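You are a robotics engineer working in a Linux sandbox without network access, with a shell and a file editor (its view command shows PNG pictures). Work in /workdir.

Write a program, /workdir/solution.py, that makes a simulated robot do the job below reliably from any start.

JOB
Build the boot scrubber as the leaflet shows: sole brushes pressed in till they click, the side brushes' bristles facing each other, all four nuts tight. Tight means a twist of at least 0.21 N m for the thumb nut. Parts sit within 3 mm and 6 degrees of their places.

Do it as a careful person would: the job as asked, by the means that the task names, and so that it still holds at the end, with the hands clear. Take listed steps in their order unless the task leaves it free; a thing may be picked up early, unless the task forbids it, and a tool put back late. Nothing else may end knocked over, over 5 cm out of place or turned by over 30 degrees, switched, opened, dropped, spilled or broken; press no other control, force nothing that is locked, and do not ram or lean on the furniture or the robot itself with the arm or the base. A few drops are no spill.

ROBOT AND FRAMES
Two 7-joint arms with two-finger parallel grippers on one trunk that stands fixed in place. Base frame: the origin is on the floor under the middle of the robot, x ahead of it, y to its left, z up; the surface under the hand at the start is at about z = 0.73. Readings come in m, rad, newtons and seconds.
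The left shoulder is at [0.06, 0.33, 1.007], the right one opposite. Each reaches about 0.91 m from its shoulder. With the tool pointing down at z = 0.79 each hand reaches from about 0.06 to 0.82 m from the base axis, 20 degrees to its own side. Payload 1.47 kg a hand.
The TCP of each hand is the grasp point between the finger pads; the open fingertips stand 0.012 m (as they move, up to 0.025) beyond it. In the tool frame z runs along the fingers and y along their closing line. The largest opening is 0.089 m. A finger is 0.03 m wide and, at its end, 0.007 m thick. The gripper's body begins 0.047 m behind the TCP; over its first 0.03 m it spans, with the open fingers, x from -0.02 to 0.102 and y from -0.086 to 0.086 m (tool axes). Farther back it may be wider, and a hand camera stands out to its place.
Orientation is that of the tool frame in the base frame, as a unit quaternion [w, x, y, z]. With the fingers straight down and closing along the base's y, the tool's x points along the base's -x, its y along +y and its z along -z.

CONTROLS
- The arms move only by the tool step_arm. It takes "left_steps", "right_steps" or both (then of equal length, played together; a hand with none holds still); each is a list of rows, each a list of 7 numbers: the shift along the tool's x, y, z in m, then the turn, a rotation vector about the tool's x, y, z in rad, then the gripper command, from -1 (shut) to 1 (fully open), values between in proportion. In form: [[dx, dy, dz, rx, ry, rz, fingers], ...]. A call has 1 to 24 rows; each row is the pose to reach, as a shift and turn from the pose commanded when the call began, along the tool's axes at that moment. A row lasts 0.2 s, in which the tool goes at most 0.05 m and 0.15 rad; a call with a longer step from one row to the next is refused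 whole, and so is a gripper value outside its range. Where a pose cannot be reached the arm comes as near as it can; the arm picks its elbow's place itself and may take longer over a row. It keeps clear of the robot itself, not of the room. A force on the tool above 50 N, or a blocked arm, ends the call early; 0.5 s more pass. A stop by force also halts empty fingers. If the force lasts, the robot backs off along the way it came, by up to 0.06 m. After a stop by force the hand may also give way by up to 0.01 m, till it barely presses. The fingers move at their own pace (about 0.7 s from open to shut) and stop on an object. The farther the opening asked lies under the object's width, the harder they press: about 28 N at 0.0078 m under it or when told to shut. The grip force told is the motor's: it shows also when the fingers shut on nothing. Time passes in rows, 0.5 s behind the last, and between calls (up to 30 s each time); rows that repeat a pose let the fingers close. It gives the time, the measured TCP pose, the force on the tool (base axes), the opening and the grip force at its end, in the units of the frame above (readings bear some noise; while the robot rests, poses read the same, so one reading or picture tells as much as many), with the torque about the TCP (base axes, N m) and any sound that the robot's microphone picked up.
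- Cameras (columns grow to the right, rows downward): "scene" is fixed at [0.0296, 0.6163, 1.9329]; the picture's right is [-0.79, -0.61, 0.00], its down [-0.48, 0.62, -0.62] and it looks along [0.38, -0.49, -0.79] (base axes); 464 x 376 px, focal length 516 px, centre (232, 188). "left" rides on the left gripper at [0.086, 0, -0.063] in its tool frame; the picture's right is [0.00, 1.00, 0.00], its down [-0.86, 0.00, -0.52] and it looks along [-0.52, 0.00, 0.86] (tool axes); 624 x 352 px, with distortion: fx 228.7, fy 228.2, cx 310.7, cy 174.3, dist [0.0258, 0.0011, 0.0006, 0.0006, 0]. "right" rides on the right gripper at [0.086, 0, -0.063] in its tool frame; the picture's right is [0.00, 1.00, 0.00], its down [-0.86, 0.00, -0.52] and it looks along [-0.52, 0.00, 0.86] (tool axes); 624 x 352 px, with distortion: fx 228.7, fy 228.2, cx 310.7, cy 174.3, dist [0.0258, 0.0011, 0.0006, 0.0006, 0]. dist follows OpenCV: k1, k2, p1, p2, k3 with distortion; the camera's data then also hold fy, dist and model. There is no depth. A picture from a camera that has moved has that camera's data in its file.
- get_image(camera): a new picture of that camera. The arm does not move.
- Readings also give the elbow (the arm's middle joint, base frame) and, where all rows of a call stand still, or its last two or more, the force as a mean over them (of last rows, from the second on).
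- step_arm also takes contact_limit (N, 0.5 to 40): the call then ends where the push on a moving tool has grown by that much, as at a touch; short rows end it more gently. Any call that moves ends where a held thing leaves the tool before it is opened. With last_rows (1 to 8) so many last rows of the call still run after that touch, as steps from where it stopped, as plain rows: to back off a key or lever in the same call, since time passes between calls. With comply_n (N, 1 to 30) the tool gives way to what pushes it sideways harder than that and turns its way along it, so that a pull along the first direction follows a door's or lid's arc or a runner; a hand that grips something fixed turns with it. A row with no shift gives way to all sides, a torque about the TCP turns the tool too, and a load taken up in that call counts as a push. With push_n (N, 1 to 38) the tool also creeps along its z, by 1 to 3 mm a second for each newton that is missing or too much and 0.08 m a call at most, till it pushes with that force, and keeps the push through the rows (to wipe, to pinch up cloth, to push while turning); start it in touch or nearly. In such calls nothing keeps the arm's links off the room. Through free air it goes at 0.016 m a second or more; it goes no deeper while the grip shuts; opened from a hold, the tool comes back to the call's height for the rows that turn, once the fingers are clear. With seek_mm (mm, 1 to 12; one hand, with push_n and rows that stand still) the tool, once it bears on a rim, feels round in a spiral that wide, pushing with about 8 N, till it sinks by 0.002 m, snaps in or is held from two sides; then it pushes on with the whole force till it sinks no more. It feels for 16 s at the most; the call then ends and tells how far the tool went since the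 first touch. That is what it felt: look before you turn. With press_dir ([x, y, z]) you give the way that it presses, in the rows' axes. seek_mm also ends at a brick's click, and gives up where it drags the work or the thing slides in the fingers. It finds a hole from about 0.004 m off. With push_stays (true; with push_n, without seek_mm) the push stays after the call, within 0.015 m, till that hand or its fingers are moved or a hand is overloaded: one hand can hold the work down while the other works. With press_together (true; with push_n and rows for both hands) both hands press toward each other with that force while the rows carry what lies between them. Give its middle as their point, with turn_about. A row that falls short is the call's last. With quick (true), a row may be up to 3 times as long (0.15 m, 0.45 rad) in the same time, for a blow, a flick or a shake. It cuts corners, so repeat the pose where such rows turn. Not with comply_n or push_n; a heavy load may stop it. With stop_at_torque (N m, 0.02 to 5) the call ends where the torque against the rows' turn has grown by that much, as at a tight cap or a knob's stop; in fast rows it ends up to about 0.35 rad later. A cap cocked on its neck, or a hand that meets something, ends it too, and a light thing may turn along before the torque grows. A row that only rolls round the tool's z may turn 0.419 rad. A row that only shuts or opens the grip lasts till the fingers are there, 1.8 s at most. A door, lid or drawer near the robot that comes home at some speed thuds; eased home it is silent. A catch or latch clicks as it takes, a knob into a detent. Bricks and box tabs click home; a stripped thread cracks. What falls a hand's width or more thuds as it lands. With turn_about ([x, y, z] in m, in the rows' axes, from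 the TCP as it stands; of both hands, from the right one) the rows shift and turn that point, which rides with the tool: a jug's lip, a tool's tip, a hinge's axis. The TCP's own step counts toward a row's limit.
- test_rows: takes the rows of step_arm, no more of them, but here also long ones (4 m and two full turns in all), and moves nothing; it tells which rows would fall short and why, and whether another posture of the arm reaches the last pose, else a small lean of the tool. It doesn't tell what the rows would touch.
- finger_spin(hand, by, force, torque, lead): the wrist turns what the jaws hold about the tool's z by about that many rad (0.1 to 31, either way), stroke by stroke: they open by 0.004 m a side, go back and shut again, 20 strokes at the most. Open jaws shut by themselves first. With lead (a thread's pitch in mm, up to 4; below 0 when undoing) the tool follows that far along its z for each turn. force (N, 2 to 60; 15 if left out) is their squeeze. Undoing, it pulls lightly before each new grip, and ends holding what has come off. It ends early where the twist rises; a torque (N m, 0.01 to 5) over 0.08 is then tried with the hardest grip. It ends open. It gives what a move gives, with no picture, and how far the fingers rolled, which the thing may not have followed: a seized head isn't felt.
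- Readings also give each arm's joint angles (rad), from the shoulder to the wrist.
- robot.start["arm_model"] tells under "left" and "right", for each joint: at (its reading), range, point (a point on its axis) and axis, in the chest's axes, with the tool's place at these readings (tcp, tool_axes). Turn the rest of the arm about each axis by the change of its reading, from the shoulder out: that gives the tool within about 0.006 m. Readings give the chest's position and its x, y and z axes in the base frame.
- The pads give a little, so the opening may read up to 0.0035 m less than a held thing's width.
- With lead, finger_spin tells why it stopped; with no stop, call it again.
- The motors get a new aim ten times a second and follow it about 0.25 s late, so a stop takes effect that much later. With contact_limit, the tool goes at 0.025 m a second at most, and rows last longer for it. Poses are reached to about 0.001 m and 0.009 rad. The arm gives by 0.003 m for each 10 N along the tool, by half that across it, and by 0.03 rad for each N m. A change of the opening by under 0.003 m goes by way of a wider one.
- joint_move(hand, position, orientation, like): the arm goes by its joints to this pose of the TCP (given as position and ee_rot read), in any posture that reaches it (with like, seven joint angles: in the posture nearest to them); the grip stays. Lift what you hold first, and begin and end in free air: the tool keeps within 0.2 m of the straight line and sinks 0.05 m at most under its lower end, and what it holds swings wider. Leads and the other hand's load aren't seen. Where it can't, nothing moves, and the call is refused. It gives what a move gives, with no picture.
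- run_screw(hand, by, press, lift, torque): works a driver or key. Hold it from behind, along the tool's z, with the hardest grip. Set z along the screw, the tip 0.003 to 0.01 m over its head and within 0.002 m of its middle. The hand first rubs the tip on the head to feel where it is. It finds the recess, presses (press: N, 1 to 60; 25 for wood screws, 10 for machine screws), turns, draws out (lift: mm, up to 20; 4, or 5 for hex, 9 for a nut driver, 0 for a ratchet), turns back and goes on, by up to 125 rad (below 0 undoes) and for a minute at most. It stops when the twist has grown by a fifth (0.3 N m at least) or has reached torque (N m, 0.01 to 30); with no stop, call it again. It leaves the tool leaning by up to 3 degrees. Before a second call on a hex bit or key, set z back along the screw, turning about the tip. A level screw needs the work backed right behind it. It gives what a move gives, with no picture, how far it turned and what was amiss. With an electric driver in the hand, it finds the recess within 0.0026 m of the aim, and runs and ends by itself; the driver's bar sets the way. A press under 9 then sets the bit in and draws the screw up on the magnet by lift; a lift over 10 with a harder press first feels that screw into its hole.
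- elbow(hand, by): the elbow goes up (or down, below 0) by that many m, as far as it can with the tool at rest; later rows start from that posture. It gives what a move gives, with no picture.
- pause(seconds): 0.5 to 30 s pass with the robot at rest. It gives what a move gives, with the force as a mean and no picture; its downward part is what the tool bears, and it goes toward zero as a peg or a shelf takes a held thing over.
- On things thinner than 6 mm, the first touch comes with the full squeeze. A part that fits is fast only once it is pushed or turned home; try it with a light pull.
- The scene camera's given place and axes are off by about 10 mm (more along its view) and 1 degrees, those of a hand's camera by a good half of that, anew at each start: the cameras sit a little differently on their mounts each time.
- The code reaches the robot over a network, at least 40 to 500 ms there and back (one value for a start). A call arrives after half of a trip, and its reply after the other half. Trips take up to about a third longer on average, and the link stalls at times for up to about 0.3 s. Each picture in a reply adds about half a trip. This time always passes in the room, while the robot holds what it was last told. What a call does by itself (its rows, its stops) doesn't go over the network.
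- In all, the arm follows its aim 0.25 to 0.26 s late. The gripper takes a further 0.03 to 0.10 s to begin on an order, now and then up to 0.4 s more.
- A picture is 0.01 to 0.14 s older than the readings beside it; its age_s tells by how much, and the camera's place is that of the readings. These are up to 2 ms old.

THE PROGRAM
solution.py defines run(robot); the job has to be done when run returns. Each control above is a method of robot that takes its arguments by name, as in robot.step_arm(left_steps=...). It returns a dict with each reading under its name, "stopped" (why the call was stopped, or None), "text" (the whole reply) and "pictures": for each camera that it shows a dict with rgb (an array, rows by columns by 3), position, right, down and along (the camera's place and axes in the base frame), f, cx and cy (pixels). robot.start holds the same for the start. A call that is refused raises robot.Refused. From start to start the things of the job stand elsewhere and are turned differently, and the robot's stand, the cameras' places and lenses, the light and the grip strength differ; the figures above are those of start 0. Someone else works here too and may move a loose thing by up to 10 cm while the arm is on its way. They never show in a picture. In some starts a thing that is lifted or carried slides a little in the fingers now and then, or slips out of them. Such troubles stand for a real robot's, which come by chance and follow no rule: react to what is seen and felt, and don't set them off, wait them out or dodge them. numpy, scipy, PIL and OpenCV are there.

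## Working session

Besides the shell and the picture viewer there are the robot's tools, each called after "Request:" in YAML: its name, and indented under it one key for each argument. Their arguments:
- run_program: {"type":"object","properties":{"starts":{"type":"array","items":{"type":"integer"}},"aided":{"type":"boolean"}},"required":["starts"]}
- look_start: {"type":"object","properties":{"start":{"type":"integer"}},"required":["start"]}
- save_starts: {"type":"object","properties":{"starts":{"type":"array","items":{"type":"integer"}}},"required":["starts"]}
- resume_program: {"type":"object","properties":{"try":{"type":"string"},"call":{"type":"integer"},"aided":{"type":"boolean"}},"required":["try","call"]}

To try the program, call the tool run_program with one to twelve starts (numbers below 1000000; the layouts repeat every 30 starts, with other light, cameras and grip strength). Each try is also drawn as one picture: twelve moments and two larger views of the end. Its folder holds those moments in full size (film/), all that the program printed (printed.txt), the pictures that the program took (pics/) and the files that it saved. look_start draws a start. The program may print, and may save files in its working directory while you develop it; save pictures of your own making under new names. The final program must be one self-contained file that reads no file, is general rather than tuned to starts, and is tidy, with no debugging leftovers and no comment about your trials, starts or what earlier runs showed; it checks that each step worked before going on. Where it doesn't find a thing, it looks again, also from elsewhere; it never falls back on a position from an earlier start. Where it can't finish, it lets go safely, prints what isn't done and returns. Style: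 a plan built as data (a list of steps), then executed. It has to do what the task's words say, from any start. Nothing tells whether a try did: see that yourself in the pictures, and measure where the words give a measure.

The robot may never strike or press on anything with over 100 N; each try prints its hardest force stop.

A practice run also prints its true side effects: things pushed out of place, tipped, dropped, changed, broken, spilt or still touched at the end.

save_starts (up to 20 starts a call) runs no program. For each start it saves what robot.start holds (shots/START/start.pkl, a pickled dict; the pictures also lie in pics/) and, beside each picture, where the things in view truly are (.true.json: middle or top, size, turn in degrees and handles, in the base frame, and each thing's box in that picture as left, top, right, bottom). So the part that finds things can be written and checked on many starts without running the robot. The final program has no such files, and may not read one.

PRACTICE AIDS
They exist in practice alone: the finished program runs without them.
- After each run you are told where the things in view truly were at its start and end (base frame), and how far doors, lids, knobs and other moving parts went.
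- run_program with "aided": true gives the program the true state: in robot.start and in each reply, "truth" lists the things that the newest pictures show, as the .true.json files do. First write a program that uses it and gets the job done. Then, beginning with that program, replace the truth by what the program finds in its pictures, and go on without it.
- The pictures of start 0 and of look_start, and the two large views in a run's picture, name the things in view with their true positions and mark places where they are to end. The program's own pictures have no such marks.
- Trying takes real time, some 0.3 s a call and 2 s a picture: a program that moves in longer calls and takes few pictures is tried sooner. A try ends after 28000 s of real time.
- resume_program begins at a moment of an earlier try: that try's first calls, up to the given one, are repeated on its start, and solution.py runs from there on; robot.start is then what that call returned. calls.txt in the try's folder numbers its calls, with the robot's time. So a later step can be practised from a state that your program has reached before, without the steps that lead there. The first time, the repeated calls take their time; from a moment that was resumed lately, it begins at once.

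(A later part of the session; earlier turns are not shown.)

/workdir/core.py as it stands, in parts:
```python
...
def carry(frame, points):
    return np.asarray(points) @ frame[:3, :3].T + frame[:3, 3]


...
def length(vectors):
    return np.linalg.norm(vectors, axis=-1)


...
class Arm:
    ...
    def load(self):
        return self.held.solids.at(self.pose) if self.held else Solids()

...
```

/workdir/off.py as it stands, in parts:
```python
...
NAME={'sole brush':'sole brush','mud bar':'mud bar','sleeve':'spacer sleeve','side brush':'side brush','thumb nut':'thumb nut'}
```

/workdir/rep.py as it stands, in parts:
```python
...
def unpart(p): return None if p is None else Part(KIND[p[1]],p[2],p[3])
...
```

Request:
run_program:
  starts: [6,11,13,14,15,16,18,19,21,23,25,28]
  aided: true

```text
start 6: the program ran to its end; ended at 1413 s after 510 calls; force stops 0; side effects: scrub nut0 on the floor; picture: runs/011_start6/film.png
truly, at the start (base frame, m): spacer sleeve middle [0.377, 0.13, 0.764], turned 62.0 degrees; spacer sleeve middle [0.34, 0.09, 0.764], turned -72.0 degrees; spacer sleeve middle [0.421, 0.129, 0.764], turned -172.0 degrees; spacer sleeve middle [0.43, 0.064, 0.764], turned -43.0 degrees; side brush middle [0.475, -0.396, 0.762], turned -1.0 degrees; mud bar middle [0.36, -0.405, 0.766], turned -90.0 degrees; side brush middle [0.603, -0.431, 0.762], turned -159.0 degrees; mud bar middle [0.43, -0.405, 0.766], turned -90.0 degrees; sole brush middle [0.256, -0.081, 0.762], turned -92.0 degrees; sole brush middle [0.465, 0.175, 0.762], turned -90.0 degrees; sole brush middle [0.55, 0.175, 0.762], turned -90.0 degrees; thumb nut middle [0.259, -0.231, 0.75], turned -78.0 degrees; thumb nut middle [0.348, -0.261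, 0.75], turned -149.0 degrees; thumb nut middle [0.345, -0.575, 0.738], turned -36.0 degrees; thumb nut middle [0.274, -0.424, 0.75], turned -116.0 degrees; boot scrubber base middle [0.465, -0.105, 0.796], turned -90.0 degrees
truly, at the end (base frame, m): spacer sleeve middle [0.53, -0.013, 0.774], turned -134.0 degrees; spacer sleeve middle [0.4, -0.013, 0.774], turned -13.0 degrees; side brush middle [0.466, -0.025, 0.817], turned -90.0 degrees; mud bar middle [0.346, -0.105, 0.776], turned -90.0 degrees; side brush middle [0.466, -0.184, 0.817], turned 90.0 degrees; mud bar middle [0.585, -0.105, 0.776], turned -90.0 degrees; sole brush middle [0.465, -0.105, 0.772], turned 90.0 degrees; sole brush middle [0.527, -0.105, 0.772], turned 90.0 degrees; sole brush middle [0.403, -0.105, 0.772], turned -90.0 degrees; thumb nut middle [0.4, -0.013, 0.852], turned 97.0 degrees; thumb nut middle [0.53, -0.013, 0.845], turned 76.0 degrees; thumb nut middle [0.53, -0.197, 0.852], turned -83.0 degrees
Setback with the sole brush in the near pocket: the part slipped from the left hand.
Setback with the thumb nut tight on the far left stud: the part slipped from the left hand.
Setback with the thumb nut tight on the near right stud: no loose thumb nut is in sight.
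Setback with the thumb nut tight on the near right stud: no loose thumb nut is in sight.
Setback with the thumb nut tight on the near right stud: no hand can get at a thumb nut.
Setback with the thumb nut tight on the near right stud: no loose thumb nut is in sight.
Setback with the thumb nut tight on the near right stud: no loose thumb nut is in sight.
Stopped: the thumb nut tight on the near right stud failed again and again.
Not done: thumb nut tight on the near right stud.
clock 1412.5 wall 2574

start 11: the program ran to its end; ended at 1031 s after 392 calls; force stops 0; side effects: none; picture: runs/011_start11/film.png
truly, at the start (base frame, m): spacer sleeve middle [0.309, 0.184, 0.764], turned 5.0 degrees; spacer sleeve middle [0.441, 0.097, 0.764], turned 134.0 degrees; spacer sleeve middle [0.335, 0.138, 0.764], turned 90.0 degrees; spacer sleeve middle [0.38, 0.089, 0.764], turned -166.0 degrees; side brush middle [0.276, -0.093, 0.762], turned -174.0 degrees; mud bar middle [0.36, -0.355, 0.766], turned -90.0 degrees; side brush middle [0.629, -0.394, 0.76], turned 131.0 degrees; mud bar middle [0.43, -0.355, 0.766], turned -90.0 degrees; sole brush middle [0.38, 0.225, 0.762], turned -90.0 degrees; sole brush middle [0.465, 0.225, 0.762], turned -90.0 degrees; sole brush middle [0.55, 0.225, 0.762], turned -90.0 degrees; thumb nut middle [0.485, -0.377, 0.75], turned 18.0 degrees; thumb nut middle [0.406, -0.251, 0.75], turned 82.0 degrees; thumb nut middle [0.469, -0.448, 0.75], turned -157.0 degrees; thumb nut middle [0.314, -0.234, 0.75], turned -177.0 degrees; boot scrubber base middle [0.465, -0.055, 0.796], turned -90.0 degrees
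truly, at the end (base frame, m): side brush middle [0.466, -0.135, 0.817], turned 90.0 degrees; mud bar middle [0.345, -0.055, 0.776], turned -90.0 degrees; side brush middle [0.464, 0.025, 0.817], turned -90.0 degrees; mud bar middle [0.585, -0.056, 0.776], turned -90.0 degrees; sole brush middle [0.465, -0.055, 0.772], turned 90.0 degrees; sole brush middle [0.403, -0.055, 0.772], turned 90.0 degrees; sole brush middle [0.527, -0.055, 0.772], turned 90.0 degrees; thumb nut middle [0.4, 0.037, 0.852], turned -129.0 degrees; thumb nut middle [0.53, -0.147, 0.852], turned 111.0 degrees; thumb nut middle [0.4, -0.147, 0.852], turned 141.0 degrees; thumb nut middle [0.53, 0.037, 0.845], turned -34.0 degrees
Setback with the sleeve on the near left stud: the sleeve does not go in.
The boot scrubber is built.
clock 1031.0 wall 2067

start 13: the program ran to its end; ended at 835 s after 398 calls; force stops 0; side effects: none; picture: runs/011_start13/film.png
truly, at the start (base frame, m): spacer sleeve middle [0.234, 0.265, 0.752], turned -91.0 degrees; spacer sleeve middle [0.381, 0.143, 0.764], turned -28.0 degrees; spacer sleeve middle [0.43, 0.184, 0.764], turned -9.0 degrees; spacer sleeve middle [0.238, 0.213, 0.752], turned -1.0 degrees; side brush middle [0.505, -0.293, 0.762], turned 3.0 degrees; mud bar middle [0.36, -0.305, 0.766], turned -90.0 degrees; side brush middle [0.584, -0.285, 0.762], turned 0.0 degrees; mud bar middle [0.43, -0.305, 0.766], turned -90.0 degrees; sole brush middle [0.38, 0.275, 0.762], turned -90.0 degrees; sole brush middle [0.465, 0.275, 0.762], turned -90.0 degrees; sole brush middle [0.544, 0.192, 0.762], turned -84.0 degrees; thumb nut middle [0.269, -0.213, 0.75], turned 58.0 degrees; thumb nut middle [0.366, -0.161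, 0.75], turned 149.0 degrees; thumb nut middle [0.254, -0.053, 0.75], turned -87.0 degrees; thumb nut middle [0.395, -0.272, 0.75], turned 114.0 degrees; boot scrubber base middle [0.465, -0.005, 0.796], turned -90.0 degrees
truly, at the end (base frame, m): spacer sleeve middle [0.53, -0.097, 0.774], turned 119.0 degrees; spacer sleeve middle [0.4, -0.097, 0.774], turned 81.0 degrees; spacer sleeve middle [0.4, 0.087, 0.774], turned -38.0 degrees; side brush middle [0.506, -0.293, 0.762], turned 3.0 degrees; mud bar middle [0.345, -0.004, 0.776], turned -90.0 degrees; side brush middle [0.584, -0.285, 0.762], turned 0.0 degrees; mud bar middle [0.43, -0.304, 0.766], turned -90.0 degrees; sole brush middle [0.403, -0.005, 0.772], turned 90.0 degrees; sole brush middle [0.527, -0.005, 0.772], turned 90.0 degrees; sole brush middle [0.465, -0.005, 0.772], turned -90.0 degrees; thumb nut middle [0.396, 0.175, 0.75], turned -63.0 degrees; thumb nut middle [0.289, 0.116, 0.75], turned 59.0 degrees; thumb nut middle [0.289, -0.065, 0.75], turned -55.0 degrees; thumb nut middle [0.29, 0.025, 0.75], turned -68.0 degrees
Setback with the sole brush in the near pocket: the part slipped from the left hand.
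Setback with the mud bar in the far slot: the part slipped from the right hand.
Stopped: the left side brush on its studs failed again and again.
Not done: left side brush on its studs; right side brush on its studs; thumb nut tight on the far left stud; thumb nut tight on the near left stud; thumb nut tight on the far right stud; thumb nut tight on the near right stud.
clock 835.3 wall 1707

start 14: the program ran to its end; ended at 939 s after 341 calls; force stops 0; side effects: none; picture: runs/011_start14/film.png
truly, at the start (base frame, m): spacer sleeve middle [0.486, 0.162, 0.764], turned 64.0 degrees; spacer sleeve middle [0.268, 0.053, 0.764], turned 138.0 degrees; spacer sleeve middle [0.264, 0.193, 0.764], turned -136.0 degrees; spacer sleeve middle [0.232, 0.337, 0.752], turned 129.0 degrees; side brush middle [0.496, -0.317, 0.762], turned -171.0 degrees; mud bar middle [0.36, -0.355, 0.766], turned -90.0 degrees; side brush middle [0.625, -0.39, 0.76], turned 24.0 degrees; mud bar middle [0.43, -0.355, 0.766], turned -90.0 degrees; sole brush middle [0.395, 0.179, 0.762], turned -178.0 degrees; sole brush middle [0.488, 0.113, 0.762], turned 0.0 degrees; sole brush middle [0.55, 0.225, 0.762], turned -90.0 degrees; thumb nut middle [0.263, -0.033, 0.75], turned 123.0 degrees; thumb nut middle [0.401, -0.246, 0.75], turned 147.0 degrees; thumb nut middle [0.283, -0.175, 0.75], turned 91.0 degrees; thumb nut middle [0.461, -0.464, 0.75], turned 38.0 degrees; boot scrubber base middle [0.465, -0.055, 0.796], turned -90.0 degrees
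truly, at the end (base frame, m): spacer sleeve middle [0.4, 0.037, 0.774], turned 95.0 degrees; spacer sleeve middle [0.53, 0.037, 0.774], turned 37.0 degrees; spacer sleeve middle [0.53, -0.148, 0.774], turned 53.0 degrees; spacer sleeve middle [0.399, -0.147, 0.774], turned -80.0 degrees; side brush middle [0.466, 0.025, 0.817], turned -90.0 degrees; mud bar middle [0.345, -0.055, 0.776], turned -90.0 degrees; side brush middle [0.465, -0.135, 0.817], turned 90.0 degrees; mud bar middle [0.585, -0.055, 0.776], turned -90.0 degrees; sole brush middle [0.403, -0.055, 0.772], turned -90.0 degrees; sole brush middle [0.465, -0.055, 0.772], turned -90.0 degrees; sole brush middle [0.527, -0.055, 0.772], turned 90.0 degrees; thumb nut middle [0.53, -0.147, 0.852], turned -126.0 degrees; thumb nut middle [0.4, 0.037, 0.852], turned -2.0 degrees; thumb nut middle [0.53, 0.037, 0.845], turned -94.0 degrees
The boot scrubber is built.
clock 938.6 wall 1966

start 15: the program ran to its end; ended at 778 s after 368 calls; force stops 0; side effects: scrub sleeve3 is still touched; picture: runs/011_start15/film.png
truly, at the start (base frame, m): spacer sleeve middle [0.471, 0.135, 0.764], turned -29.0 degrees; spacer sleeve middle [0.284, 0.188, 0.752], turned 30.0 degrees; spacer sleeve middle [0.378, 0.193, 0.764], turned -160.0 degrees; spacer sleeve middle [0.304, 0.017, 0.764], turned -138.0 degrees; side brush middle [0.548, -0.335, 0.762], turned 0.0 degrees; mud bar middle [0.41, -0.355, 0.766], turned -90.0 degrees; side brush middle [0.699, -0.398, 0.758], turned 123.0 degrees; mud bar middle [0.48, -0.355, 0.766], turned -90.0 degrees; sole brush middle [0.43, 0.225, 0.762], turned -90.0 degrees; sole brush middle [0.531, 0.143, 0.762], turned 103.0 degrees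; sole brush middle [0.6, 0.225, 0.762], turned -90.0 degrees; thumb nut middle [0.647, -0.217, 0.75], turned 80.0 degrees; thumb nut middle [0.316, -0.537, 0.738], turned -36.0 degrees; thumb nut middle [0.301, -0.056, 0.75], turned -11.0 degrees; thumb nut middle [0.326, -0.151, 0.75], turned -101.0 degrees; boot scrubber base middle [0.515, -0.055, 0.796], turned -90.0 degrees
truly, at the end (base frame, m): spacer sleeve middle [0.451, 0.037, 0.774], turned 7.0 degrees; spacer sleeve middle [0.58, -0.147, 0.774], turned -141.0 degrees; spacer sleeve middle [0.579, 0.037, 0.774], turned 139.0 degrees; side brush middle [0.548, -0.335, 0.762], turned 0.0 degrees; mud bar middle [0.395, -0.055, 0.776], turned -90.0 degrees; side brush middle [0.699, -0.398, 0.758], turned 123.0 degrees; mud bar middle [0.635, -0.055, 0.776], turned -90.0 degrees; sole brush middle [0.515, -0.055, 0.772], turned 90.0 degrees; sole brush middle [0.577, -0.055, 0.772], turned -90.0 degrees; sole brush middle [0.453, -0.055, 0.772], turned 90.0 degrees; thumb nut middle [0.647, -0.217, 0.75], turned 80.0 degrees; thumb nut middle [0.316, -0.537, 0.738], turned -36.0 degrees; thumb nut middle [0.301, -0.056, 0.75], turned -11.0 degrees; thumb nut middle [0.326, -0.151, 0.75], turned -101.0 degrees
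Setback with the sole brush in the near pocket: the part slipped from the left hand.
Setback with the sleeve on the near left stud: the part slipped from the left hand.
Setback with the sleeve on the near right stud: no loose sleeve is in sight.
Setback with the sleeve on the near right stud: no loose sleeve is in sight.
Setback with the sleeve on the near right stud: no loose sleeve is in sight.
Setback with the sleeve on the near right stud: no loose sleeve is in sight.
Setback with the sleeve on the near right stud: no loose sleeve is in sight.
Stopped: the sleeve on the near right stud failed again and again.
Not done: sleeve on the near right stud; left side brush on its studs; right side brush on its studs; thumb nut tight on the far left stud; thumb nut tight on the near left stud; thumb nut tight on the far right stud; thumb nut tight on the near right stud.
clock 778.1 wall 1676

start 16: the program ran to its end; ended at 958 s after 396 calls; force stops 0; side effects: scrub sleeve2 on the floor; picture: runs/011_start16/film.png
truly, at the start (base frame, m): spacer sleeve middle [0.623, 0.219, 0.764], turned 10.0 degrees; spacer sleeve middle [0.335, 0.423, 0.752], turned -92.0 degrees; spacer sleeve middle [0.382, 0.296, 0.764], turned -172.0 degrees; spacer sleeve middle [0.387, 0.234, 0.764], turned -64.0 degrees; side brush middle [0.598, -0.235, 0.762], turned 0.0 degrees; mud bar middle [0.46, -0.255, 0.766], turned -90.0 degrees; side brush middle [0.753, -0.304, 0.758], turned 73.0 degrees; mud bar middle [0.53, -0.255, 0.766], turned -90.0 degrees; sole brush middle [0.496, 0.241, 0.762], turned 111.0 degrees; sole brush middle [0.565, 0.325, 0.762], turned -90.0 degrees; sole brush middle [0.65, 0.325, 0.762], turned -90.0 degrees; thumb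 nut middle [0.698, -0.145, 0.75], turned 0.0 degrees; thumb nut middle [0.402, -0.425, 0.738], turned 97.0 degrees; thumb nut middle [0.338, -0.102, 0.74], turned -16.0 degrees; thumb nut middle [0.35, -0.419, 0.738], turned 41.0 degrees; boot scrubber base middle [0.565, 0.045, 0.796], turned -90.0 degrees
truly, at the end (base frame, m): spacer sleeve middle [0.5, 0.138, 0.774], turned 69.0 degrees; spacer sleeve middle [0.63, 0.138, 0.774], turned -141.0 degrees; spacer sleeve middle [0.387, 0.342, 0.009], turned 158.0 degrees; spacer sleeve middle [0.63, -0.047, 0.774], turned 108.0 degrees; side brush middle [0.598, -0.235, 0.762], turned 0.0 degrees; mud bar middle [0.446, 0.045, 0.776], turned -90.0 degrees; side brush middle [0.753, -0.304, 0.758], turned 73.0 degrees; mud bar middle [0.685, 0.045, 0.776], turned 90.0 degrees; sole brush middle [0.503, 0.045, 0.772], turned -90.0 degrees; sole brush middle [0.627, 0.045, 0.772], turned 90.0 degrees; sole brush middle [0.565, 0.045, 0.772], turned 90.0 degrees; thumb nut middle [0.698, -0.145, 0.75], turned 0.0 degrees; thumb nut middle [0.402, -0.425, 0.738], turned 97.0 degrees; thumb nut middle [0.35, -0.419, 0.738], turned 41.0 degrees
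Setback with the sole brush in the near pocket: the part slipped from the left hand.
Setback with the sole brush in the middle pocket: the part slipped from the left hand.
Setback with the sleeve on the near left stud: the part slipped from the left hand.
Setback with the sleeve on the near right stud: no loose sleeve is in sight.
Setback with the sleeve on the near right stud: no loose sleeve is in sight.
Setback with the sleeve on the near right stud: no loose sleeve is in sight.
Setback with the sleeve on the near right stud: no loose sleeve is in sight.
Setback with the sleeve on the near right stud: no loose sleeve is in sight.
Stopped: the sleeve on the near right stud failed again and again.
Not done: sleeve on the near right stud; left side brush on its studs; right side brush on its studs; thumb nut tight on the far left stud; thumb nut tight on the near left stud; thumb nut tight on the far right stud; thumb nut tight on the near right stud.
clock 958.0 wall 1622

start 18: the program ran to its end; ended at 178 s after 81 calls; force stops 0; side effects: scrub sole2 is still touched; picture: runs/011_start18/film.png
truly, at the start (base frame, m): spacer sleeve middle [0.282, 0.22, 0.752], turned 106.0 degrees; spacer sleeve middle [0.405, 0.051, 0.764], turned -103.0 degrees; spacer sleeve middle [0.313, 0.067, 0.764], turned -161.0 degrees; spacer sleeve middle [0.51, 0.046, 0.764], turned 52.0 degrees; side brush middle [0.548, -0.385, 0.762], turned 0.0 degrees; mud bar middle [0.41, -0.405, 0.766], turned -90.0 degrees; side brush middle [0.634, -0.385, 0.762], turned 0.0 degrees; mud bar middle [0.48, -0.405, 0.766], turned -90.0 degrees; sole brush middle [0.43, 0.175, 0.762], turned -90.0 degrees; sole brush middle [0.515, 0.175, 0.762], turned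 -90.0 degrees; sole brush middle [0.6, 0.175, 0.762], turned -90.0 degrees; thumb nut middle [0.337, -0.278, 0.75], turned -2.0 degrees; thumb nut middle [0.289, -0.381, 0.74], turned 9.0 degrees; thumb nut middle [0.386, -0.584, 0.738], turned -56.0 degrees; thumb nut middle [0.33, -0.204, 0.75], turned -44.0 degrees; boot scrubber base middle [0.515, -0.105, 0.796], turned -90.0 degrees
truly, at the end (base frame, m): spacer sleeve middle [0.282, 0.22, 0.752], turned 106.0 degrees; spacer sleeve middle [0.405, 0.051, 0.764], turned -103.0 degrees; spacer sleeve middle [0.313, 0.067, 0.764], turned -161.0 degrees; side brush middle [0.548, -0.385, 0.762], turned 0.0 degrees; mud bar middle [0.41, -0.405, 0.766], turned -90.0 degrees; side brush middle [0.634, -0.385, 0.762], turned 0.0 degrees; mud bar middle [0.48, -0.405, 0.766], turned -90.0 degrees; sole brush middle [0.577, -0.105, 0.772], turned 90.0 degrees; sole brush middle [0.301, 0.408, 1.26], turned 90.0 degrees; thumb nut middle [0.337, -0.278, 0.75], turned -2.0 degrees; thumb nut middle [0.289, -0.381, 0.74], turned 9.0 degrees; thumb nut middle [0.386, -0.584, 0.738], turned -56.0 degrees; thumb nut middle [0.33, -0.204, 0.75], turned -44.0 degrees
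Setback with the sole brush in the near pocket: the sole brush does not go in.
Setback with the sole brush in the near pocket: there is no room to set the sole brush down.
Setback with the sole brush in the near pocket: there is no room to set the sole brush down.
Setback with the sole brush in the near pocket: there is no room to set the sole brush down.
Setback with the sole brush in the near pocket: there is no room to set the sole brush down.
Setback with the sole brush in the near pocket: there is no room to set the sole brush down.
Setback with the sole brush in the near pocket: there is no room to set the sole brush down.
Setback with the sole brush in the near pocket: there is no room to set the sole brush down.
Setback with the sole brush in the near pocket: there is no room to set the sole brush down.
Setback with the sole brush in the near pocket: there is no room to set the sole brush down.
Stopped: the sole brush in the near pocket failed again and again.
Not done: sole brush in the near pocket; sole brush in the middle pocket; mud bar in the near slot; mud bar in the far slot; sleeve on the far left stud; sleeve on the near left stud; sleeve on the far right stud; sleeve on the near right stud; left side brush on its studs; right side brush on its studs; thumb nut tight on the far left stud; thumb nut tight on the near left stud; thumb nut tight on the far right stud; thumb nut tight on the near right stud.
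clock 178.1 wall 602

start 19: the program ran to its end; ended at 884 s after 380 calls; force stops 0; side effects: none; picture: runs/011_start19/film.png
truly, at the start (base frame, m): spacer sleeve middle [0.284, 0.276, 0.752], turned -127.0 degrees; spacer sleeve middle [0.29, 0.236, 0.752], turned -85.0 degrees; spacer sleeve middle [0.398, 0.081, 0.764], turned -75.0 degrees; spacer sleeve middle [0.547, 0.049, 0.764], turned -133.0 degrees; side brush middle [0.548, -0.385, 0.762], turned 0.0 degrees; mud bar middle [0.41, -0.405, 0.766], turned -90.0 degrees; side brush middle [0.634, -0.385, 0.762], turned 0.0 degrees; mud bar middle [0.48, -0.405, 0.766], turned -90.0 degrees; sole brush middle [0.43, 0.175, 0.762], turned -90.0 degrees; sole brush middle [0.515, 0.175, 0.762], turned -90.0 degrees; sole brush middle [0.6, 0.175, 0.762], turned -90.0 degrees; thumb nut middle [0.372, -0.575, 0.738], turned -85.0 degrees; thumb nut middle [0.34, -0.414, 0.75], turned -7.0 degrees; thumb nut middle [0.305, -0.188, 0.75], turned 147.0 degrees; thumb nut middle [0.476, -0.302, 0.75], turned -26.0 degrees; boot scrubber base middle [0.515, -0.105, 0.796], turned -90.0 degrees
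truly, at the end (base frame, m): spacer sleeve middle [0.58, -0.012, 0.774], turned 173.0 degrees; spacer sleeve middle [0.581, -0.197, 0.774], turned 98.0 degrees; spacer sleeve middle [0.45, -0.013, 0.774], turned -83.0 degrees; side brush middle [0.548, -0.385, 0.762], turned 0.0 degrees; mud bar middle [0.395, -0.104, 0.776], turned -90.0 degrees; side brush middle [0.634, -0.385, 0.762], turned 0.0 degrees; mud bar middle [0.635, -0.104, 0.776], turned -90.0 degrees; sole brush middle [0.515, -0.105, 0.772], turned 90.0 degrees; sole brush middle [0.453, -0.105, 0.772], turned 90.0 degrees; sole brush middle [0.577, -0.105, 0.772], turned 90.0 degrees; thumb nut middle [0.445, 0.074, 0.75], turned 126.0 degrees; thumb nut middle [0.445, 0.164, 0.75], turned -157.0 degrees; thumb nut middle [0.339, -0.075, 0.75], turned 113.0 degrees; thumb nut middle [0.339, 0.014, 0.75], turned -144.0 degrees
Setback with the sole brush in the near pocket: the sole brush is not where it was seen.
Stopped: the left side brush on its studs failed again and again.
Not done: left side brush on its studs; right side brush on its studs; thumb nut tight on the far left stud; thumb nut tight on the near left stud; thumb nut tight on the far right stud; thumb nut tight on the near right stud.
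clock 884.1 wall 1784

start 21: the program ran to its end; ended at 1148 s after 482 calls; force stops 0; side effects: none; picture: runs/011_start21/film.png
truly, at the start (base frame, m): spacer sleeve middle [0.276, -0.076, 0.764], turned 156.0 degrees; spacer sleeve middle [0.274, 0.019, 0.764], turned 69.0 degrees; spacer sleeve middle [0.378, 0.184, 0.764], turned -20.0 degrees; spacer sleeve middle [0.263, 0.073, 0.764], turned 148.0 degrees; side brush middle [0.518, -0.263, 0.762], turned -172.0 degrees; mud bar middle [0.36, -0.305, 0.766], turned -90.0 degrees; side brush middle [0.665, -0.336, 0.757], turned 121.0 degrees; mud bar middle [0.43, -0.305, 0.766], turned -90.0 degrees; sole brush middle [0.38, 0.275, 0.762], turned -90.0 degrees; sole brush middle [0.465, 0.275, 0.762], turned -90.0 degrees; sole brush middle [0.535, 0.202, 0.762], turned 97.0 degrees; thumb nut middle [0.322, -0.378, 0.75], turned 34.0 degrees; thumb nut middle [0.396, -0.284, 0.75], turned -75.0 degrees; thumb nut middle [0.251, -0.48, 0.738], turned 9.0 degrees; thumb nut middle [0.415, -0.175, 0.75], turned -155.0 degrees; boot scrubber base middle [0.465, -0.005, 0.796], turned -90.0 degrees
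truly, at the end (base frame, m): side brush middle [0.464, 0.075, 0.817], turned -90.0 degrees; mud bar middle [0.345, -0.004, 0.776], turned -90.0 degrees; side brush middle [0.464, -0.084, 0.817], turned 90.0 degrees; mud bar middle [0.585, -0.004, 0.776], turned -90.0 degrees; sole brush middle [0.465, -0.005, 0.772], turned 90.0 degrees; sole brush middle [0.403, -0.005, 0.772], turned 90.0 degrees; sole brush middle [0.527, -0.005, 0.772], turned -90.0 degrees; thumb nut middle [0.4, 0.087, 0.852], turned 151.0 degrees; thumb nut middle [0.435, -0.042, 0.766], turned 92.0 degrees; thumb nut middle [0.53, -0.097, 0.852], turned 46.0 degrees; thumb nut middle [0.53, 0.087, 0.845], turned -13.0 degrees
Setback with the thumb nut tight on the near left stud: the thumb nut is not on its stud.
Setback with the thumb nut tight on the near right stud: no loose thumb nut is in sight.
Setback with the thumb nut tight on the near right stud: no loose thumb nut is in sight.
Setback with the thumb nut tight on the near right stud: no hand can get at a thumb nut.
Setback with the thumb nut tight on the near right stud: no loose thumb nut is in sight.
Setback with the thumb nut tight on the near right stud: no loose thumb nut is in sight.
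Stopped: the thumb nut tight on the near right stud failed again and again.
Not done: thumb nut tight on the near right stud.
clock 1147.7 wall 2229

start 23: the program ran to its end; ended at 1542 s after 639 calls; force stops 0; side effects: scrub nut3 on the floor; picture: runs/011_start23/film.png
truly, at the start (base frame, m): spacer sleeve middle [0.457, 0.179, 0.764], turned -89.0 degrees; spacer sleeve middle [0.283, -0.089, 0.752], turned 17.0 degrees; spacer sleeve middle [0.353, 0.215, 0.764], turned 119.0 degrees; spacer sleeve middle [0.48, 0.142, 0.764], turned -69.0 degrees; side brush middle [0.535, -0.284, 0.762], turned -177.0 degrees; mud bar middle [0.41, -0.305, 0.766], turned -90.0 degrees; side brush middle [0.673, -0.32, 0.76], turned -41.0 degrees; mud bar middle [0.48, -0.305, 0.766], turned -90.0 degrees; sole brush middle [0.43, 0.275, 0.762], turned -90.0 degrees; sole brush middle [0.515, 0.275, 0.762], turned -90.0 degrees; sole brush middle [0.686, 0.244, 0.758], turned -4.0 degrees; thumb nut middle [0.289, 0.098, 0.741], turned -82.0 degrees; thumb nut middle [0.289, -0.387, 0.74], turned -24.0 degrees; thumb nut middle [0.377, -0.202, 0.75], turned -116.0 degrees; thumb nut middle [0.328, -0.275, 0.75], turned -115.0 degrees; boot scrubber base middle [0.515, -0.005, 0.796], turned -90.0 degrees
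truly, at the end (base frame, m): side brush middle [0.514, 0.075, 0.817], turned -90.0 degrees; mud bar middle [0.395, -0.005, 0.776], turned -90.0 degrees; side brush middle [0.515, -0.084, 0.817], turned 90.0 degrees; mud bar middle [0.635, -0.004, 0.776], turned -90.0 degrees; sole brush middle [0.453, -0.005, 0.772], turned 90.0 degrees; sole brush middle [0.577, -0.005, 0.772], turned 90.0 degrees; sole brush middle [0.515, -0.005, 0.772], turned 90.0 degrees; thumb nut middle [0.45, 0.087, 0.852], turned -39.0 degrees; thumb nut middle [0.58, -0.097, 0.852], turned -82.0 degrees; thumb nut middle [0.58, 0.087, 0.845], turned 0.0 degrees; thumb nut middle [-0.147, -0.333, 0.014], turned 22.0 degrees
Setback with the sole brush in the middle pocket: no loose sole brush is in sight.
Setback with the sole brush in the middle pocket: the part slipped from the left hand.
Setback with the sole brush in the middle pocket: the sole brush is not where it was seen.
Setback with the sleeve on the far right stud: the sleeve does not go in.
Setback with the thumb nut tight on the far left stud: the part slipped from the left hand.
Setback with the thumb nut tight on the near right stud: no loose thumb nut is in sight.
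Setback with the thumb nut tight on the near right stud: no hand can get at a thumb nut.
Setback with the thumb nut tight on the near right stud: no loose thumb nut is in sight.
Setback with the thumb nut tight on the near right stud: no loose thumb nut is in sight.
Setback with the thumb nut tight on the near right stud: no hand can get at a thumb nut.
Stopped: the thumb nut tight on the near right stud failed again and again.
Not done: thumb nut tight on the near right stud.
clock 1542.0 wall 2729

start 25: the program ran to its end; ended at 959 s after 414 calls; force stops 0; side effects: none; picture: runs/011_start25/film.png
truly, at the start (base frame, m): spacer sleeve middle [0.387, 0.444, 0.752], turned 40.0 degrees; spacer sleeve middle [0.551, 0.146, 0.764], turned -70.0 degrees; spacer sleeve middle [0.421, 0.238, 0.764], turned 22.0 degrees; spacer sleeve middle [0.387, 0.091, 0.752], turned -159.0 degrees; side brush middle [0.648, -0.285, 0.762], turned 0.0 degrees; mud bar middle [0.51, -0.305, 0.766], turned -90.0 degrees; side brush middle [0.787, -0.287, 0.759], turned -68.0 degrees; mud bar middle [0.58, -0.305, 0.766], turned -90.0 degrees; sole brush middle [0.53, 0.275, 0.762], turned -90.0 degrees; sole brush middle [0.615, 0.275, 0.762], turned -90.0 degrees; sole brush middle [0.7, 0.275, 0.762], turned -90.0 degrees; thumb nut middle [0.388, -0.243, 0.74], turned 126.0 degrees; thumb nut middle [0.605, -0.416, 0.75], turned -108.0 degrees; thumb nut middle [0.496, -0.195, 0.75], turned 38.0 degrees; thumb nut middle [0.415, -0.385, 0.75], turned 67.0 degrees; blue work board middle [0.58, -0.005, 0.743], turned -90.0 degrees
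truly, at the end (base frame, m): spacer sleeve middle [0.55, -0.097, 0.774], turned 131.0 degrees; spacer sleeve middle [0.68, -0.097, 0.774], turned -158.0 degrees; spacer sleeve middle [0.68, 0.087, 0.774], turned -100.0 degrees; spacer sleeve middle [0.551, 0.087, 0.774], turned 172.0 degrees; side brush middle [0.615, -0.084, 0.817], turned 90.0 degrees; mud bar middle [0.495, -0.004, 0.776], turned -90.0 degrees; side brush middle [0.615, 0.075, 0.817], turned -90.0 degrees; mud bar middle [0.735, -0.004, 0.776], turned 90.0 degrees; sole brush middle [0.615, -0.005, 0.772], turned 90.0 degrees; sole brush middle [0.677, -0.005, 0.772], turned 90.0 degrees; sole brush middle [0.553, -0.005, 0.772], turned 90.0 degrees; thumb nut middle [0.68, -0.097, 0.852], turned 135.0 degrees; thumb nut middle [0.55, -0.097, 0.852], turned -110.0 degrees; thumb nut middle [0.68, 0.087, 0.845], turned 145.0 degrees; thumb nut middle [0.55, 0.087, 0.852], turned -51.0 degrees
Setback with the thumb nut tight on the far right stud: the fingers met something on their way to the thumb nut.
Setback with the thumb nut tight on the far right stud: the fingers met something on their way to the thumb nut.
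The boot scrubber is built.
clock 959.1 wall 1925

start 28: the program ran to its end; ended at 1004 s after 412 calls; force stops 0; side effects: none; picture: runs/011_start28/film.png
truly, at the start (base frame, m): spacer sleeve middle [0.44, 0.089, 0.764], turned -175.0 degrees; spacer sleeve middle [0.385, 0.132, 0.764], turned 75.0 degrees; spacer sleeve middle [0.305, 0.196, 0.764], turned -2.0 degrees; spacer sleeve middle [0.337, 0.106, 0.764], turned 116.0 degrees; side brush middle [0.548, -0.335, 0.762], turned 0.0 degrees; mud bar middle [0.41, -0.355, 0.766], turned -90.0 degrees; side brush middle [0.691, -0.411, 0.759], turned 81.0 degrees; mud bar middle [0.48, -0.355, 0.766], turned -90.0 degrees; sole brush middle [0.43, 0.225, 0.762], turned -90.0 degrees; sole brush middle [0.515, 0.225, 0.762], turned -90.0 degrees; sole brush middle [0.6, 0.225, 0.762], turned -90.0 degrees; thumb nut middle [0.321, -0.065, 0.75], turned 51.0 degrees; thumb nut middle [0.308, -0.312, 0.75], turned 92.0 degrees; thumb nut middle [0.285, -0.427, 0.744], turned 94.0 degrees; thumb nut middle [0.457, -0.223, 0.75], turned 149.0 degrees; boot scrubber base middle [0.515, -0.055, 0.796], turned -90.0 degrees
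truly, at the end (base frame, m): spacer sleeve middle [0.45, -0.147, 0.774], turned -53.0 degrees; spacer sleeve middle [0.58, 0.037, 0.774], turned 14.0 degrees; spacer sleeve middle [0.58, -0.147, 0.774], turned -92.0 degrees; side brush middle [0.514, 0.025, 0.817], turned -90.0 degrees; mud bar middle [0.395, -0.054, 0.776], turned -90.0 degrees; side brush middle [0.516, -0.134, 0.817], turned 90.0 degrees; mud bar middle [0.635, -0.055, 0.776], turned -90.0 degrees; sole brush middle [0.453, -0.055, 0.772], turned -90.0 degrees; sole brush middle [0.577, -0.055, 0.772], turned 90.0 degrees; sole brush middle [0.515, -0.055, 0.772], turned 90.0 degrees; thumb nut middle [0.58, -0.147, 0.852], turned 151.0 degrees; thumb nut middle [0.45, -0.147, 0.852], turned -38.0 degrees; thumb nut middle [0.58, 0.037, 0.845], turned -65.0 degrees
Setback with the sole brush in the near pocket: the sole brush does not go in.
The boot scrubber is built.
clock 1003.7 wall 2034
```

```bash
cd /workdir; cat > slips.py <<'E'
import pickle,sys,glob,numpy as np
np.set_printoptions(suppress=True,linewidth=200,precision=0)
N={'sole brush':'sole brush','mud bar':'mud bar','sleeve':'spacer sleeve','side brush':'side brush','thumb nut':'thumb nut'}
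for f in sorted(glob.glob(f'runs/{sys.argv[1]}_*/rec.pkl')):
    log=pickle.load(open(f,'rb')); n=0; hist=[]; picks=0
    for i,(name,kw,rep,t) in enumerate(log):
        if name=='note':
            if kw[0]=='>take': mv=kw[1][0]; k0=n; picks+=1
            continue
        if name!='start': n+=1
        if 'left_position' in rep: hist.append((n,name,rep))
        if 'left the tool' in (rep.get('stopped') or ''):
            a=mv[1]; p=lambda r:np.array(r[a+'_position'])*1e3
            g=[h for h in hist if h[0]>k0 and h[2][a+'_grip_force']>5]
            print(f.split('/')[1][4:],'pick',picks,mv[2][1],'call',n,name,'from',mv[2][2][:3,3]*1e3,'grip at',p(g[0][2]) if g else None,'F%.0f'%g[0][2][a+'_grip_force'] if g else '','prev',p(hist[-2][2]),'stop',p(rep),'dt %.1f/%.1f'%(rep['clock']-hist[-2][2]['clock'],rep['clock']-g[0][2]['clock'] if g else 0),'gap %.1f'%(rep[a+'_finger_gap']*1e3),[l for l in rep['text'].split('\n') if l.startswith('heard')])
            before=[np.array(p[2])[:3,3] for p in [x for x in log[:i] if x[0]=='note'][-1][1][2]['loose']]
            seen=[]
            for e in log[i:i+70]:
                for t in e[2].get('truth') or []:
                    if t['name']==N[mv[2][1]]:
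                        k=(tuple(np.round(np.array(t['centre'])*1e3).astype(int).tolist()),t['tilt'])
                        if k not in seen and all(np.hypot(*(b[:2]-t['centre'][:2]))>.02 for b in before): seen.append(k)
            print('      then',seen[:6])
    print(f.split('/')[1][4:],'picks',picks)
E
python slips.py 011
```

```text
start11 picks 16
start13 pick 2 sole brush call 65 step_arm from [544. 193. 742.] grip at [545. 184. 771.] F28 prev [545. 184. 771.] stop [544. 184. 910.] dt 2.5/2.5 gap 0.0 []
      then [((527, -5, 772), 0), ((403, -4, 900), 0), ((402, -5, 805), 1), ((403, -5, 787), 1), ((404, -4, 781), 1), ((403, -5, 777), 2)]
start13 pick 6 mud bar call 151 step_arm from [ 430. -305.  742.] grip at [ 430. -305.  793.] F28 prev [ 430. -305.  793.] stop [ 431. -305.  906.] dt 2.1/2.1 gap 0.2 []
      then [((345, -4, 776), 0)]
start13 picks 20
start14 picks 15
start15 pick 2 sole brush call 66 joint_move from [601. 226. 742.] grip at [600. 217. 770.] F28 prev [600. 217. 969.] stop [518.  30. 927.] dt 2.9/6.6 gap 0.0 ['heard: thud']
      then [((577, -55, 772), 0), ((578, 130, 762), 0), ((577, 132, 762), 0), ((577, 129, 901), 0), ((453, -54, 900), 0), ((453, -52, 810), 0)]
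start15 pick 8 sleeve call 193 step_arm from [304.  18. 742.] grip at [308.  15. 798.] F27 prev [308.  15. 798.] stop [308.  14. 924.] dt 2.2/2.2 gap 0.0 ['heard: thud']
      then [((579, 37, 774), 0), ((107, 2, 163), 40), ((451, 37, 904), 1), ((450, 37, 904), 1), ((451, 36, 886), 1), ((450, 36, 879), 1)]
start15 picks 10
start16 pick 2 sole brush call 65 step_arm from [650. 326. 742.] grip at [650. 317. 770.] F27 prev [650. 317. 770.] stop [650. 316. 909.] dt 3.6/3.6 gap 0.0 ['heard: thud']
      then [((627, 45, 772), 0), ((503, 46, 898), 1), ((502, 47, 806), 1), ((503, 45, 786), 1), ((503, 45, 787), 1), ((504, 46, 781), 1)]
start16 pick 4 sole brush call 113 step_arm from [652. 325. 742.] grip at [652. 324. 770.] F28 prev [652. 324. 770.] stop [652. 325. 908.] dt 3.5/3.5 gap 0.0 ['heard: thud']
      then [((503, 45, 772), 0), ((627, 45, 772), 0), ((566, 46, 901), 0), ((567, 46, 811), 0), ((565, 46, 792), 0), ((565, 46, 793), 0)]
start16 pick 9 sleeve call 225 step_arm from [383. 297. 742.] grip at [384. 293. 799.] F28 prev [384. 293. 799.] stop [384. 293. 932.] dt 2.7/2.7 gap 0.0 ['heard: thud']
      then [((630, 138, 774), 0), ((526, 347, 141), 33), ((387, 342, 9), 90), ((499, 137, 903), 0), ((499, 137, 886), 0), ((499, 137, 880), 0)]
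start16 picks 11
start18 picks 2
start19 picks 20
start21 picks 16
start23 pick 4 sole brush call 118 step_arm from [339.  -5. 742.] grip at [339.  -4. 771.] F21 prev [339.  -4. 771.] stop [340.  -7. 898.] dt 2.3/2.3 gap 0.2 []
      then [((453, -5, 772), 0), ((577, -5, 772), 0), ((338, -67, 762), 0)]
start23 pick 16 thumb nut call 427 step_arm from [ 328. -275.  742.] grip at [ 328. -274.  771.] F21 prev [ 328. -274.  771.] stop [ 328. -273.  909.] dt 2.8/2.8 gap 0.1 ['heard: thud, thud']
      then [((-100, -314, 32), 90), ((-147, -333, 14), 90), ((579, 87, 889), 2), ((579, 86, 872), 2), ((580, 86, 873), 2), ((581, 86, 866), 2)]
start23 picks 20
start25 picks 19
start28 picks 18
start6 pick 2 sole brush call 66 joint_move from [550. 175. 742.] grip at [550. 167. 770.] F24 prev [550. 167. 970.] stop [490.  17. 935.] dt 2.8/7.3 gap 0.2 ['heard: thud']
      then [((527, -105, 772), 0), ((542, 125, 762), 0), ((541, 126, 901), 0), ((403, -106, 900), 0), ((403, -105, 806), 2), ((403, -105, 788), 1)]
start6 pick 13 thumb nut call 297 joint_move from [ 259. -231.  742.] grip at [ 260. -231.  771.] F25 prev [ 260. -231.  911.] stop [ 401. -151.  910.] dt 2.9/5.6 gap 0.0 ['heard: thud, thud, thud']
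      then [((102, -466, 15), 19), ((156, -642, 8), 0), ((346, -504, 890), 2), ((531, -14, 889), 2), ((531, -13, 889), 2), ((531, -13, 871), 2)]
start6 picks 17
```

```bash
cd /workdir; cat > ins.py <<'E'
from rep import *
import sys
np.set_printoptions(precision=1)
def inserts(folder):
    log=pickle.load(open(f'{folder}/rec.pkl','rb')); n=0; cur=None; last=None
    for name,kw,rep,t in log:
        if name=='note':
            k=kw[0]; st=kw[2]
            if k=='>take': mv=kw[1][0]
            if k=='>insert': cur=dict(n=n,step=kw[1][1][1],arm=kw[1][0],lowers=[],mv=mv,first=[unpart(a['held']) for a in st['arms'] if a['held']][0],seat=None)
            if k=='<regard' and cur:
                a=st['arms'][cur['arm']=='right']; cur.update(held=unpart(a['held']),tool=a['pose'],truth=last.get('truth'),rn=n,station=st['station'])
            if k=='<lower': cur['lowers'].append(bool(kw[1]))
            if k in('<insert','!insert'): cur['end']=n; cur['ok']=k[0]=='<'; yield cur; cur=None
            continue
        if name!='start': n+=1
        last=rep
if __name__=='__main__':
  for f in sorted(glob.glob(f'runs/{sys.argv[1]}_*')):
    good=[]
    for c in inserts(f):
        if 'held' not in c: continue
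        kind=c['held'].kind; est=carry(c['tool'],c['held'].middle); e0=carry(c['tool'],c['first'].middle)
        T=[t for t in c['truth'] if t['name']==NAME[kind.name]]
        if not T: continue
        t=min(T,key=lambda t:length(est-t['centre'])); R=c['tool'][:3,:3]
        d=(t['centre']-est)@R*1e3; d0=(t['centre']-e0)@R*1e3
        if len(c['lowers'])==1 and c['ok'] and np.abs(d).max()<1.5 and t['tilt']<3: good.append(kind.name[:2]); continue
        print(f[9:],c['rn'],kind.name[:4],c['step'],c['arm'][0],'pitch %.1f'%np.arctan2(-c['mv'][4][0,2],-c['mv'][4][2,2]),'err',d,'before %.1f'%d0[0],'tilt',t['tilt'],'score %.2f'%c['held'].score,'tries',len(c['lowers']),'ok' if c['ok'] else 'FAIL')
    print(f[9:],'good',len(good))
E
python ins.py 011
```

```text
start11 142 slee 5 l pitch 0.2 err [ 0.2  0.9 -0.7] before -0.4 tilt 1 score 0.61 tries 2 ok
start11 164 slee 6 l pitch 0.2 err [-0.4  0.7 -0. ] before -0.6 tilt 0 score 0.61 tries 2 FAIL
start11 292 side 10 l pitch -0.0 err [-0.4 -0.  -0.4] before -0.7 tilt 0 score 0.74 tries 4 ok
start11 367 thum 13 r pitch -0.0 err [ 1.   0.2 -0.2] before -0.1 tilt 3 score 0.47 tries 1 ok
start11 385 thum 14 r pitch -0.0 err [ 0.4 -0.6 -0.9] before 0.4 tilt 3 score 0.56 tries 1 ok
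start11 good 11
start13 99 sole 1 l pitch 0.1 err [-1.2 -0.3  4.5] before -1.6 tilt 1 score 0.35 tries 1 ok
start13 136 mud  3 r pitch -0.0 err [-0.6  0.   4.1] before -0.7 tilt 0 score 0.82 tries 1 ok
start13 206 slee 6 r pitch 0.2 err [-0.7  0.1 -0.4] before 0.2 tilt 0 score 0.68 tries 2 ok
start13 229 slee 7 r pitch 0.2 err [ 0.5  0.3 -0.1] before -0.1 tilt 0 score 0.71 tries 2 ok
start13 253 slee 8 l pitch 0.2 err [ 0.  -0.7 -0.2] before 0.4 tilt 0 score 0.56 tries 2 ok
start13 good 3
start14 178 slee 7 l pitch 0.2 err [ 0.5 -0.  -0.6] before -1.0 tilt 1 score 0.67 tries 2 ok
start14 202 slee 8 r pitch 0.5 err [ 0.7  0.1 -0.5] before -0.5 tilt 0 score 0.59 tries 2 ok
start14 225 side 9 r pitch -0.0 err [0.2 0.2 0.1] before -0.1 tilt 1 score 0.77 tries 2 ok
start14 246 side 10 r pitch -0.0 err [ 0.1  0.2 -0. ] before 0.1 tilt 1 score 0.72 tries 2 ok
start14 315 thum 13 r pitch -0.0 err [ 2.1  0.4 -0.8] before 0.3 tilt 2 score 0.39 tries 1 ok
start14 good 10
start15 138 mud  3 r pitch -0.0 err [ 0.2  0.1 -0. ] before -0.6 tilt 0 score 0.59 tries 2 ok
start15 good 7
start16 50 sole 0 l pitch 0.1 err [ 0.3 -0.3  1.9] before 0.3 tilt 1 score 0.68 tries 1 ok
start16 99 sole 1 l pitch 0.1 err [ 0.  -0.4  4.1] before -0.7 tilt 1 score 0.51 tries 1 ok
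start16 184 mud  4 r pitch 0.2 err [-1.3 -0.  -0.2] before 1.5 tilt 0 score 0.57 tries 2 ok
start16 206 slee 5 l pitch 0.2 err [-0.1 -0.   0.4] before -0.4 tilt 0 score 0.65 tries 2 ok
start16 good 4
start18 69 sole 1 l pitch 0.1 err [-52.7  -0.5 -47.8] before -52.7 tilt 43 score 0.00 tries 2 FAIL
start18 good 1
start19 210 slee 7 r pitch 0.2 err [ 1.1 -0.2 -0.2] before 1.1 tilt 0 score 0.64 tries 2 ok
start19 234 slee 8 l pitch 0.2 err [-0.3 -0.1 -0.8] before -1.0 tilt 0 score 0.53 tries 2 ok
start19 good 7
start21 219 side 9 r pitch -0.0 err [-1.7  0.3  5.5] before -0.1 tilt 0 score 0.30 tries 3 ok
start21 292 thum 12 r pitch -0.0 err [-4.  -0.3 -5.9] before 0.7 tilt 1 score 0.22 tries 1 ok
start21 333 thum 12 r pitch -0.0 err [ 0.5 -0.5 -0.6] before -0.8 tilt 4 score 0.64 tries 1 ok
start21 good 12
start23 68 sole 1 l pitch 0.1 err [0.2 0.1 4.2] before -1.3 tilt 1 score 0.56 tries 1 ok
start23 273 slee 7 l pitch 0.2 err [ 0.4 -0.2 -0.4] before 1.4 tilt 0 score 0.65 tries 2 FAIL
start23 363 side 9 r pitch -0.0 err [ 0.4 -0.4 -0.2] before -0.2 tilt 1 score 0.53 tries 2 ok
start23 387 side 10 r pitch -0.0 err [ 1.1 -0.1 -1.2] before 1.0 tilt 1 score 0.73 tries 6 ok
start23 489 thum 12 r pitch -0.0 err [ 1.8  0.  -0.9] before -0.6 tilt 3 score 0.58 tries 1 ok
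start23 519 thum 13 r pitch -0.0 err [ 1.9 -0.1 -0.1] before 0.4 tilt 2 score 0.39 tries 1 ok
start23 good 9
start25 good 15
start28 50 sole 0 l pitch 0.1 err [1.7 0.5 0.6] before -0.7 tilt 0 score 0.71 tries 1 ok
start28 70 sole 1 l pitch 0.1 err [ 0.8 -0.2 -0.3] before -1.9 tilt 0 score 0.54 tries 2 FAIL
start28 341 thum 12 l pitch -0.0 err [ 2.4 -0.3 -1.5] before -0.4 tilt 3 score 0.63 tries 1 ok
start28 good 13
start6 100 sole 1 l pitch 0.1 err [-0.8 -0.1  3.6] before -0.6 tilt 1 score 0.51 tries 1 ok
start6 138 mud  3 r pitch -0.0 err [ 0.4  0.6 -0.1] before -0.7 tilt 0 score 0.54 tries 2 ok
start6 159 mud  4 r pitch -0.0 err [ 0.8 -0.2 -0.6] before -0.2 tilt 0 score 0.46 tries 2 ok
start6 181 slee 5 l pitch 0.2 err [ 0.2  0.3 -0.4] before -0.1 tilt 1 score 0.61 tries 2 ok
start6 good 10
```

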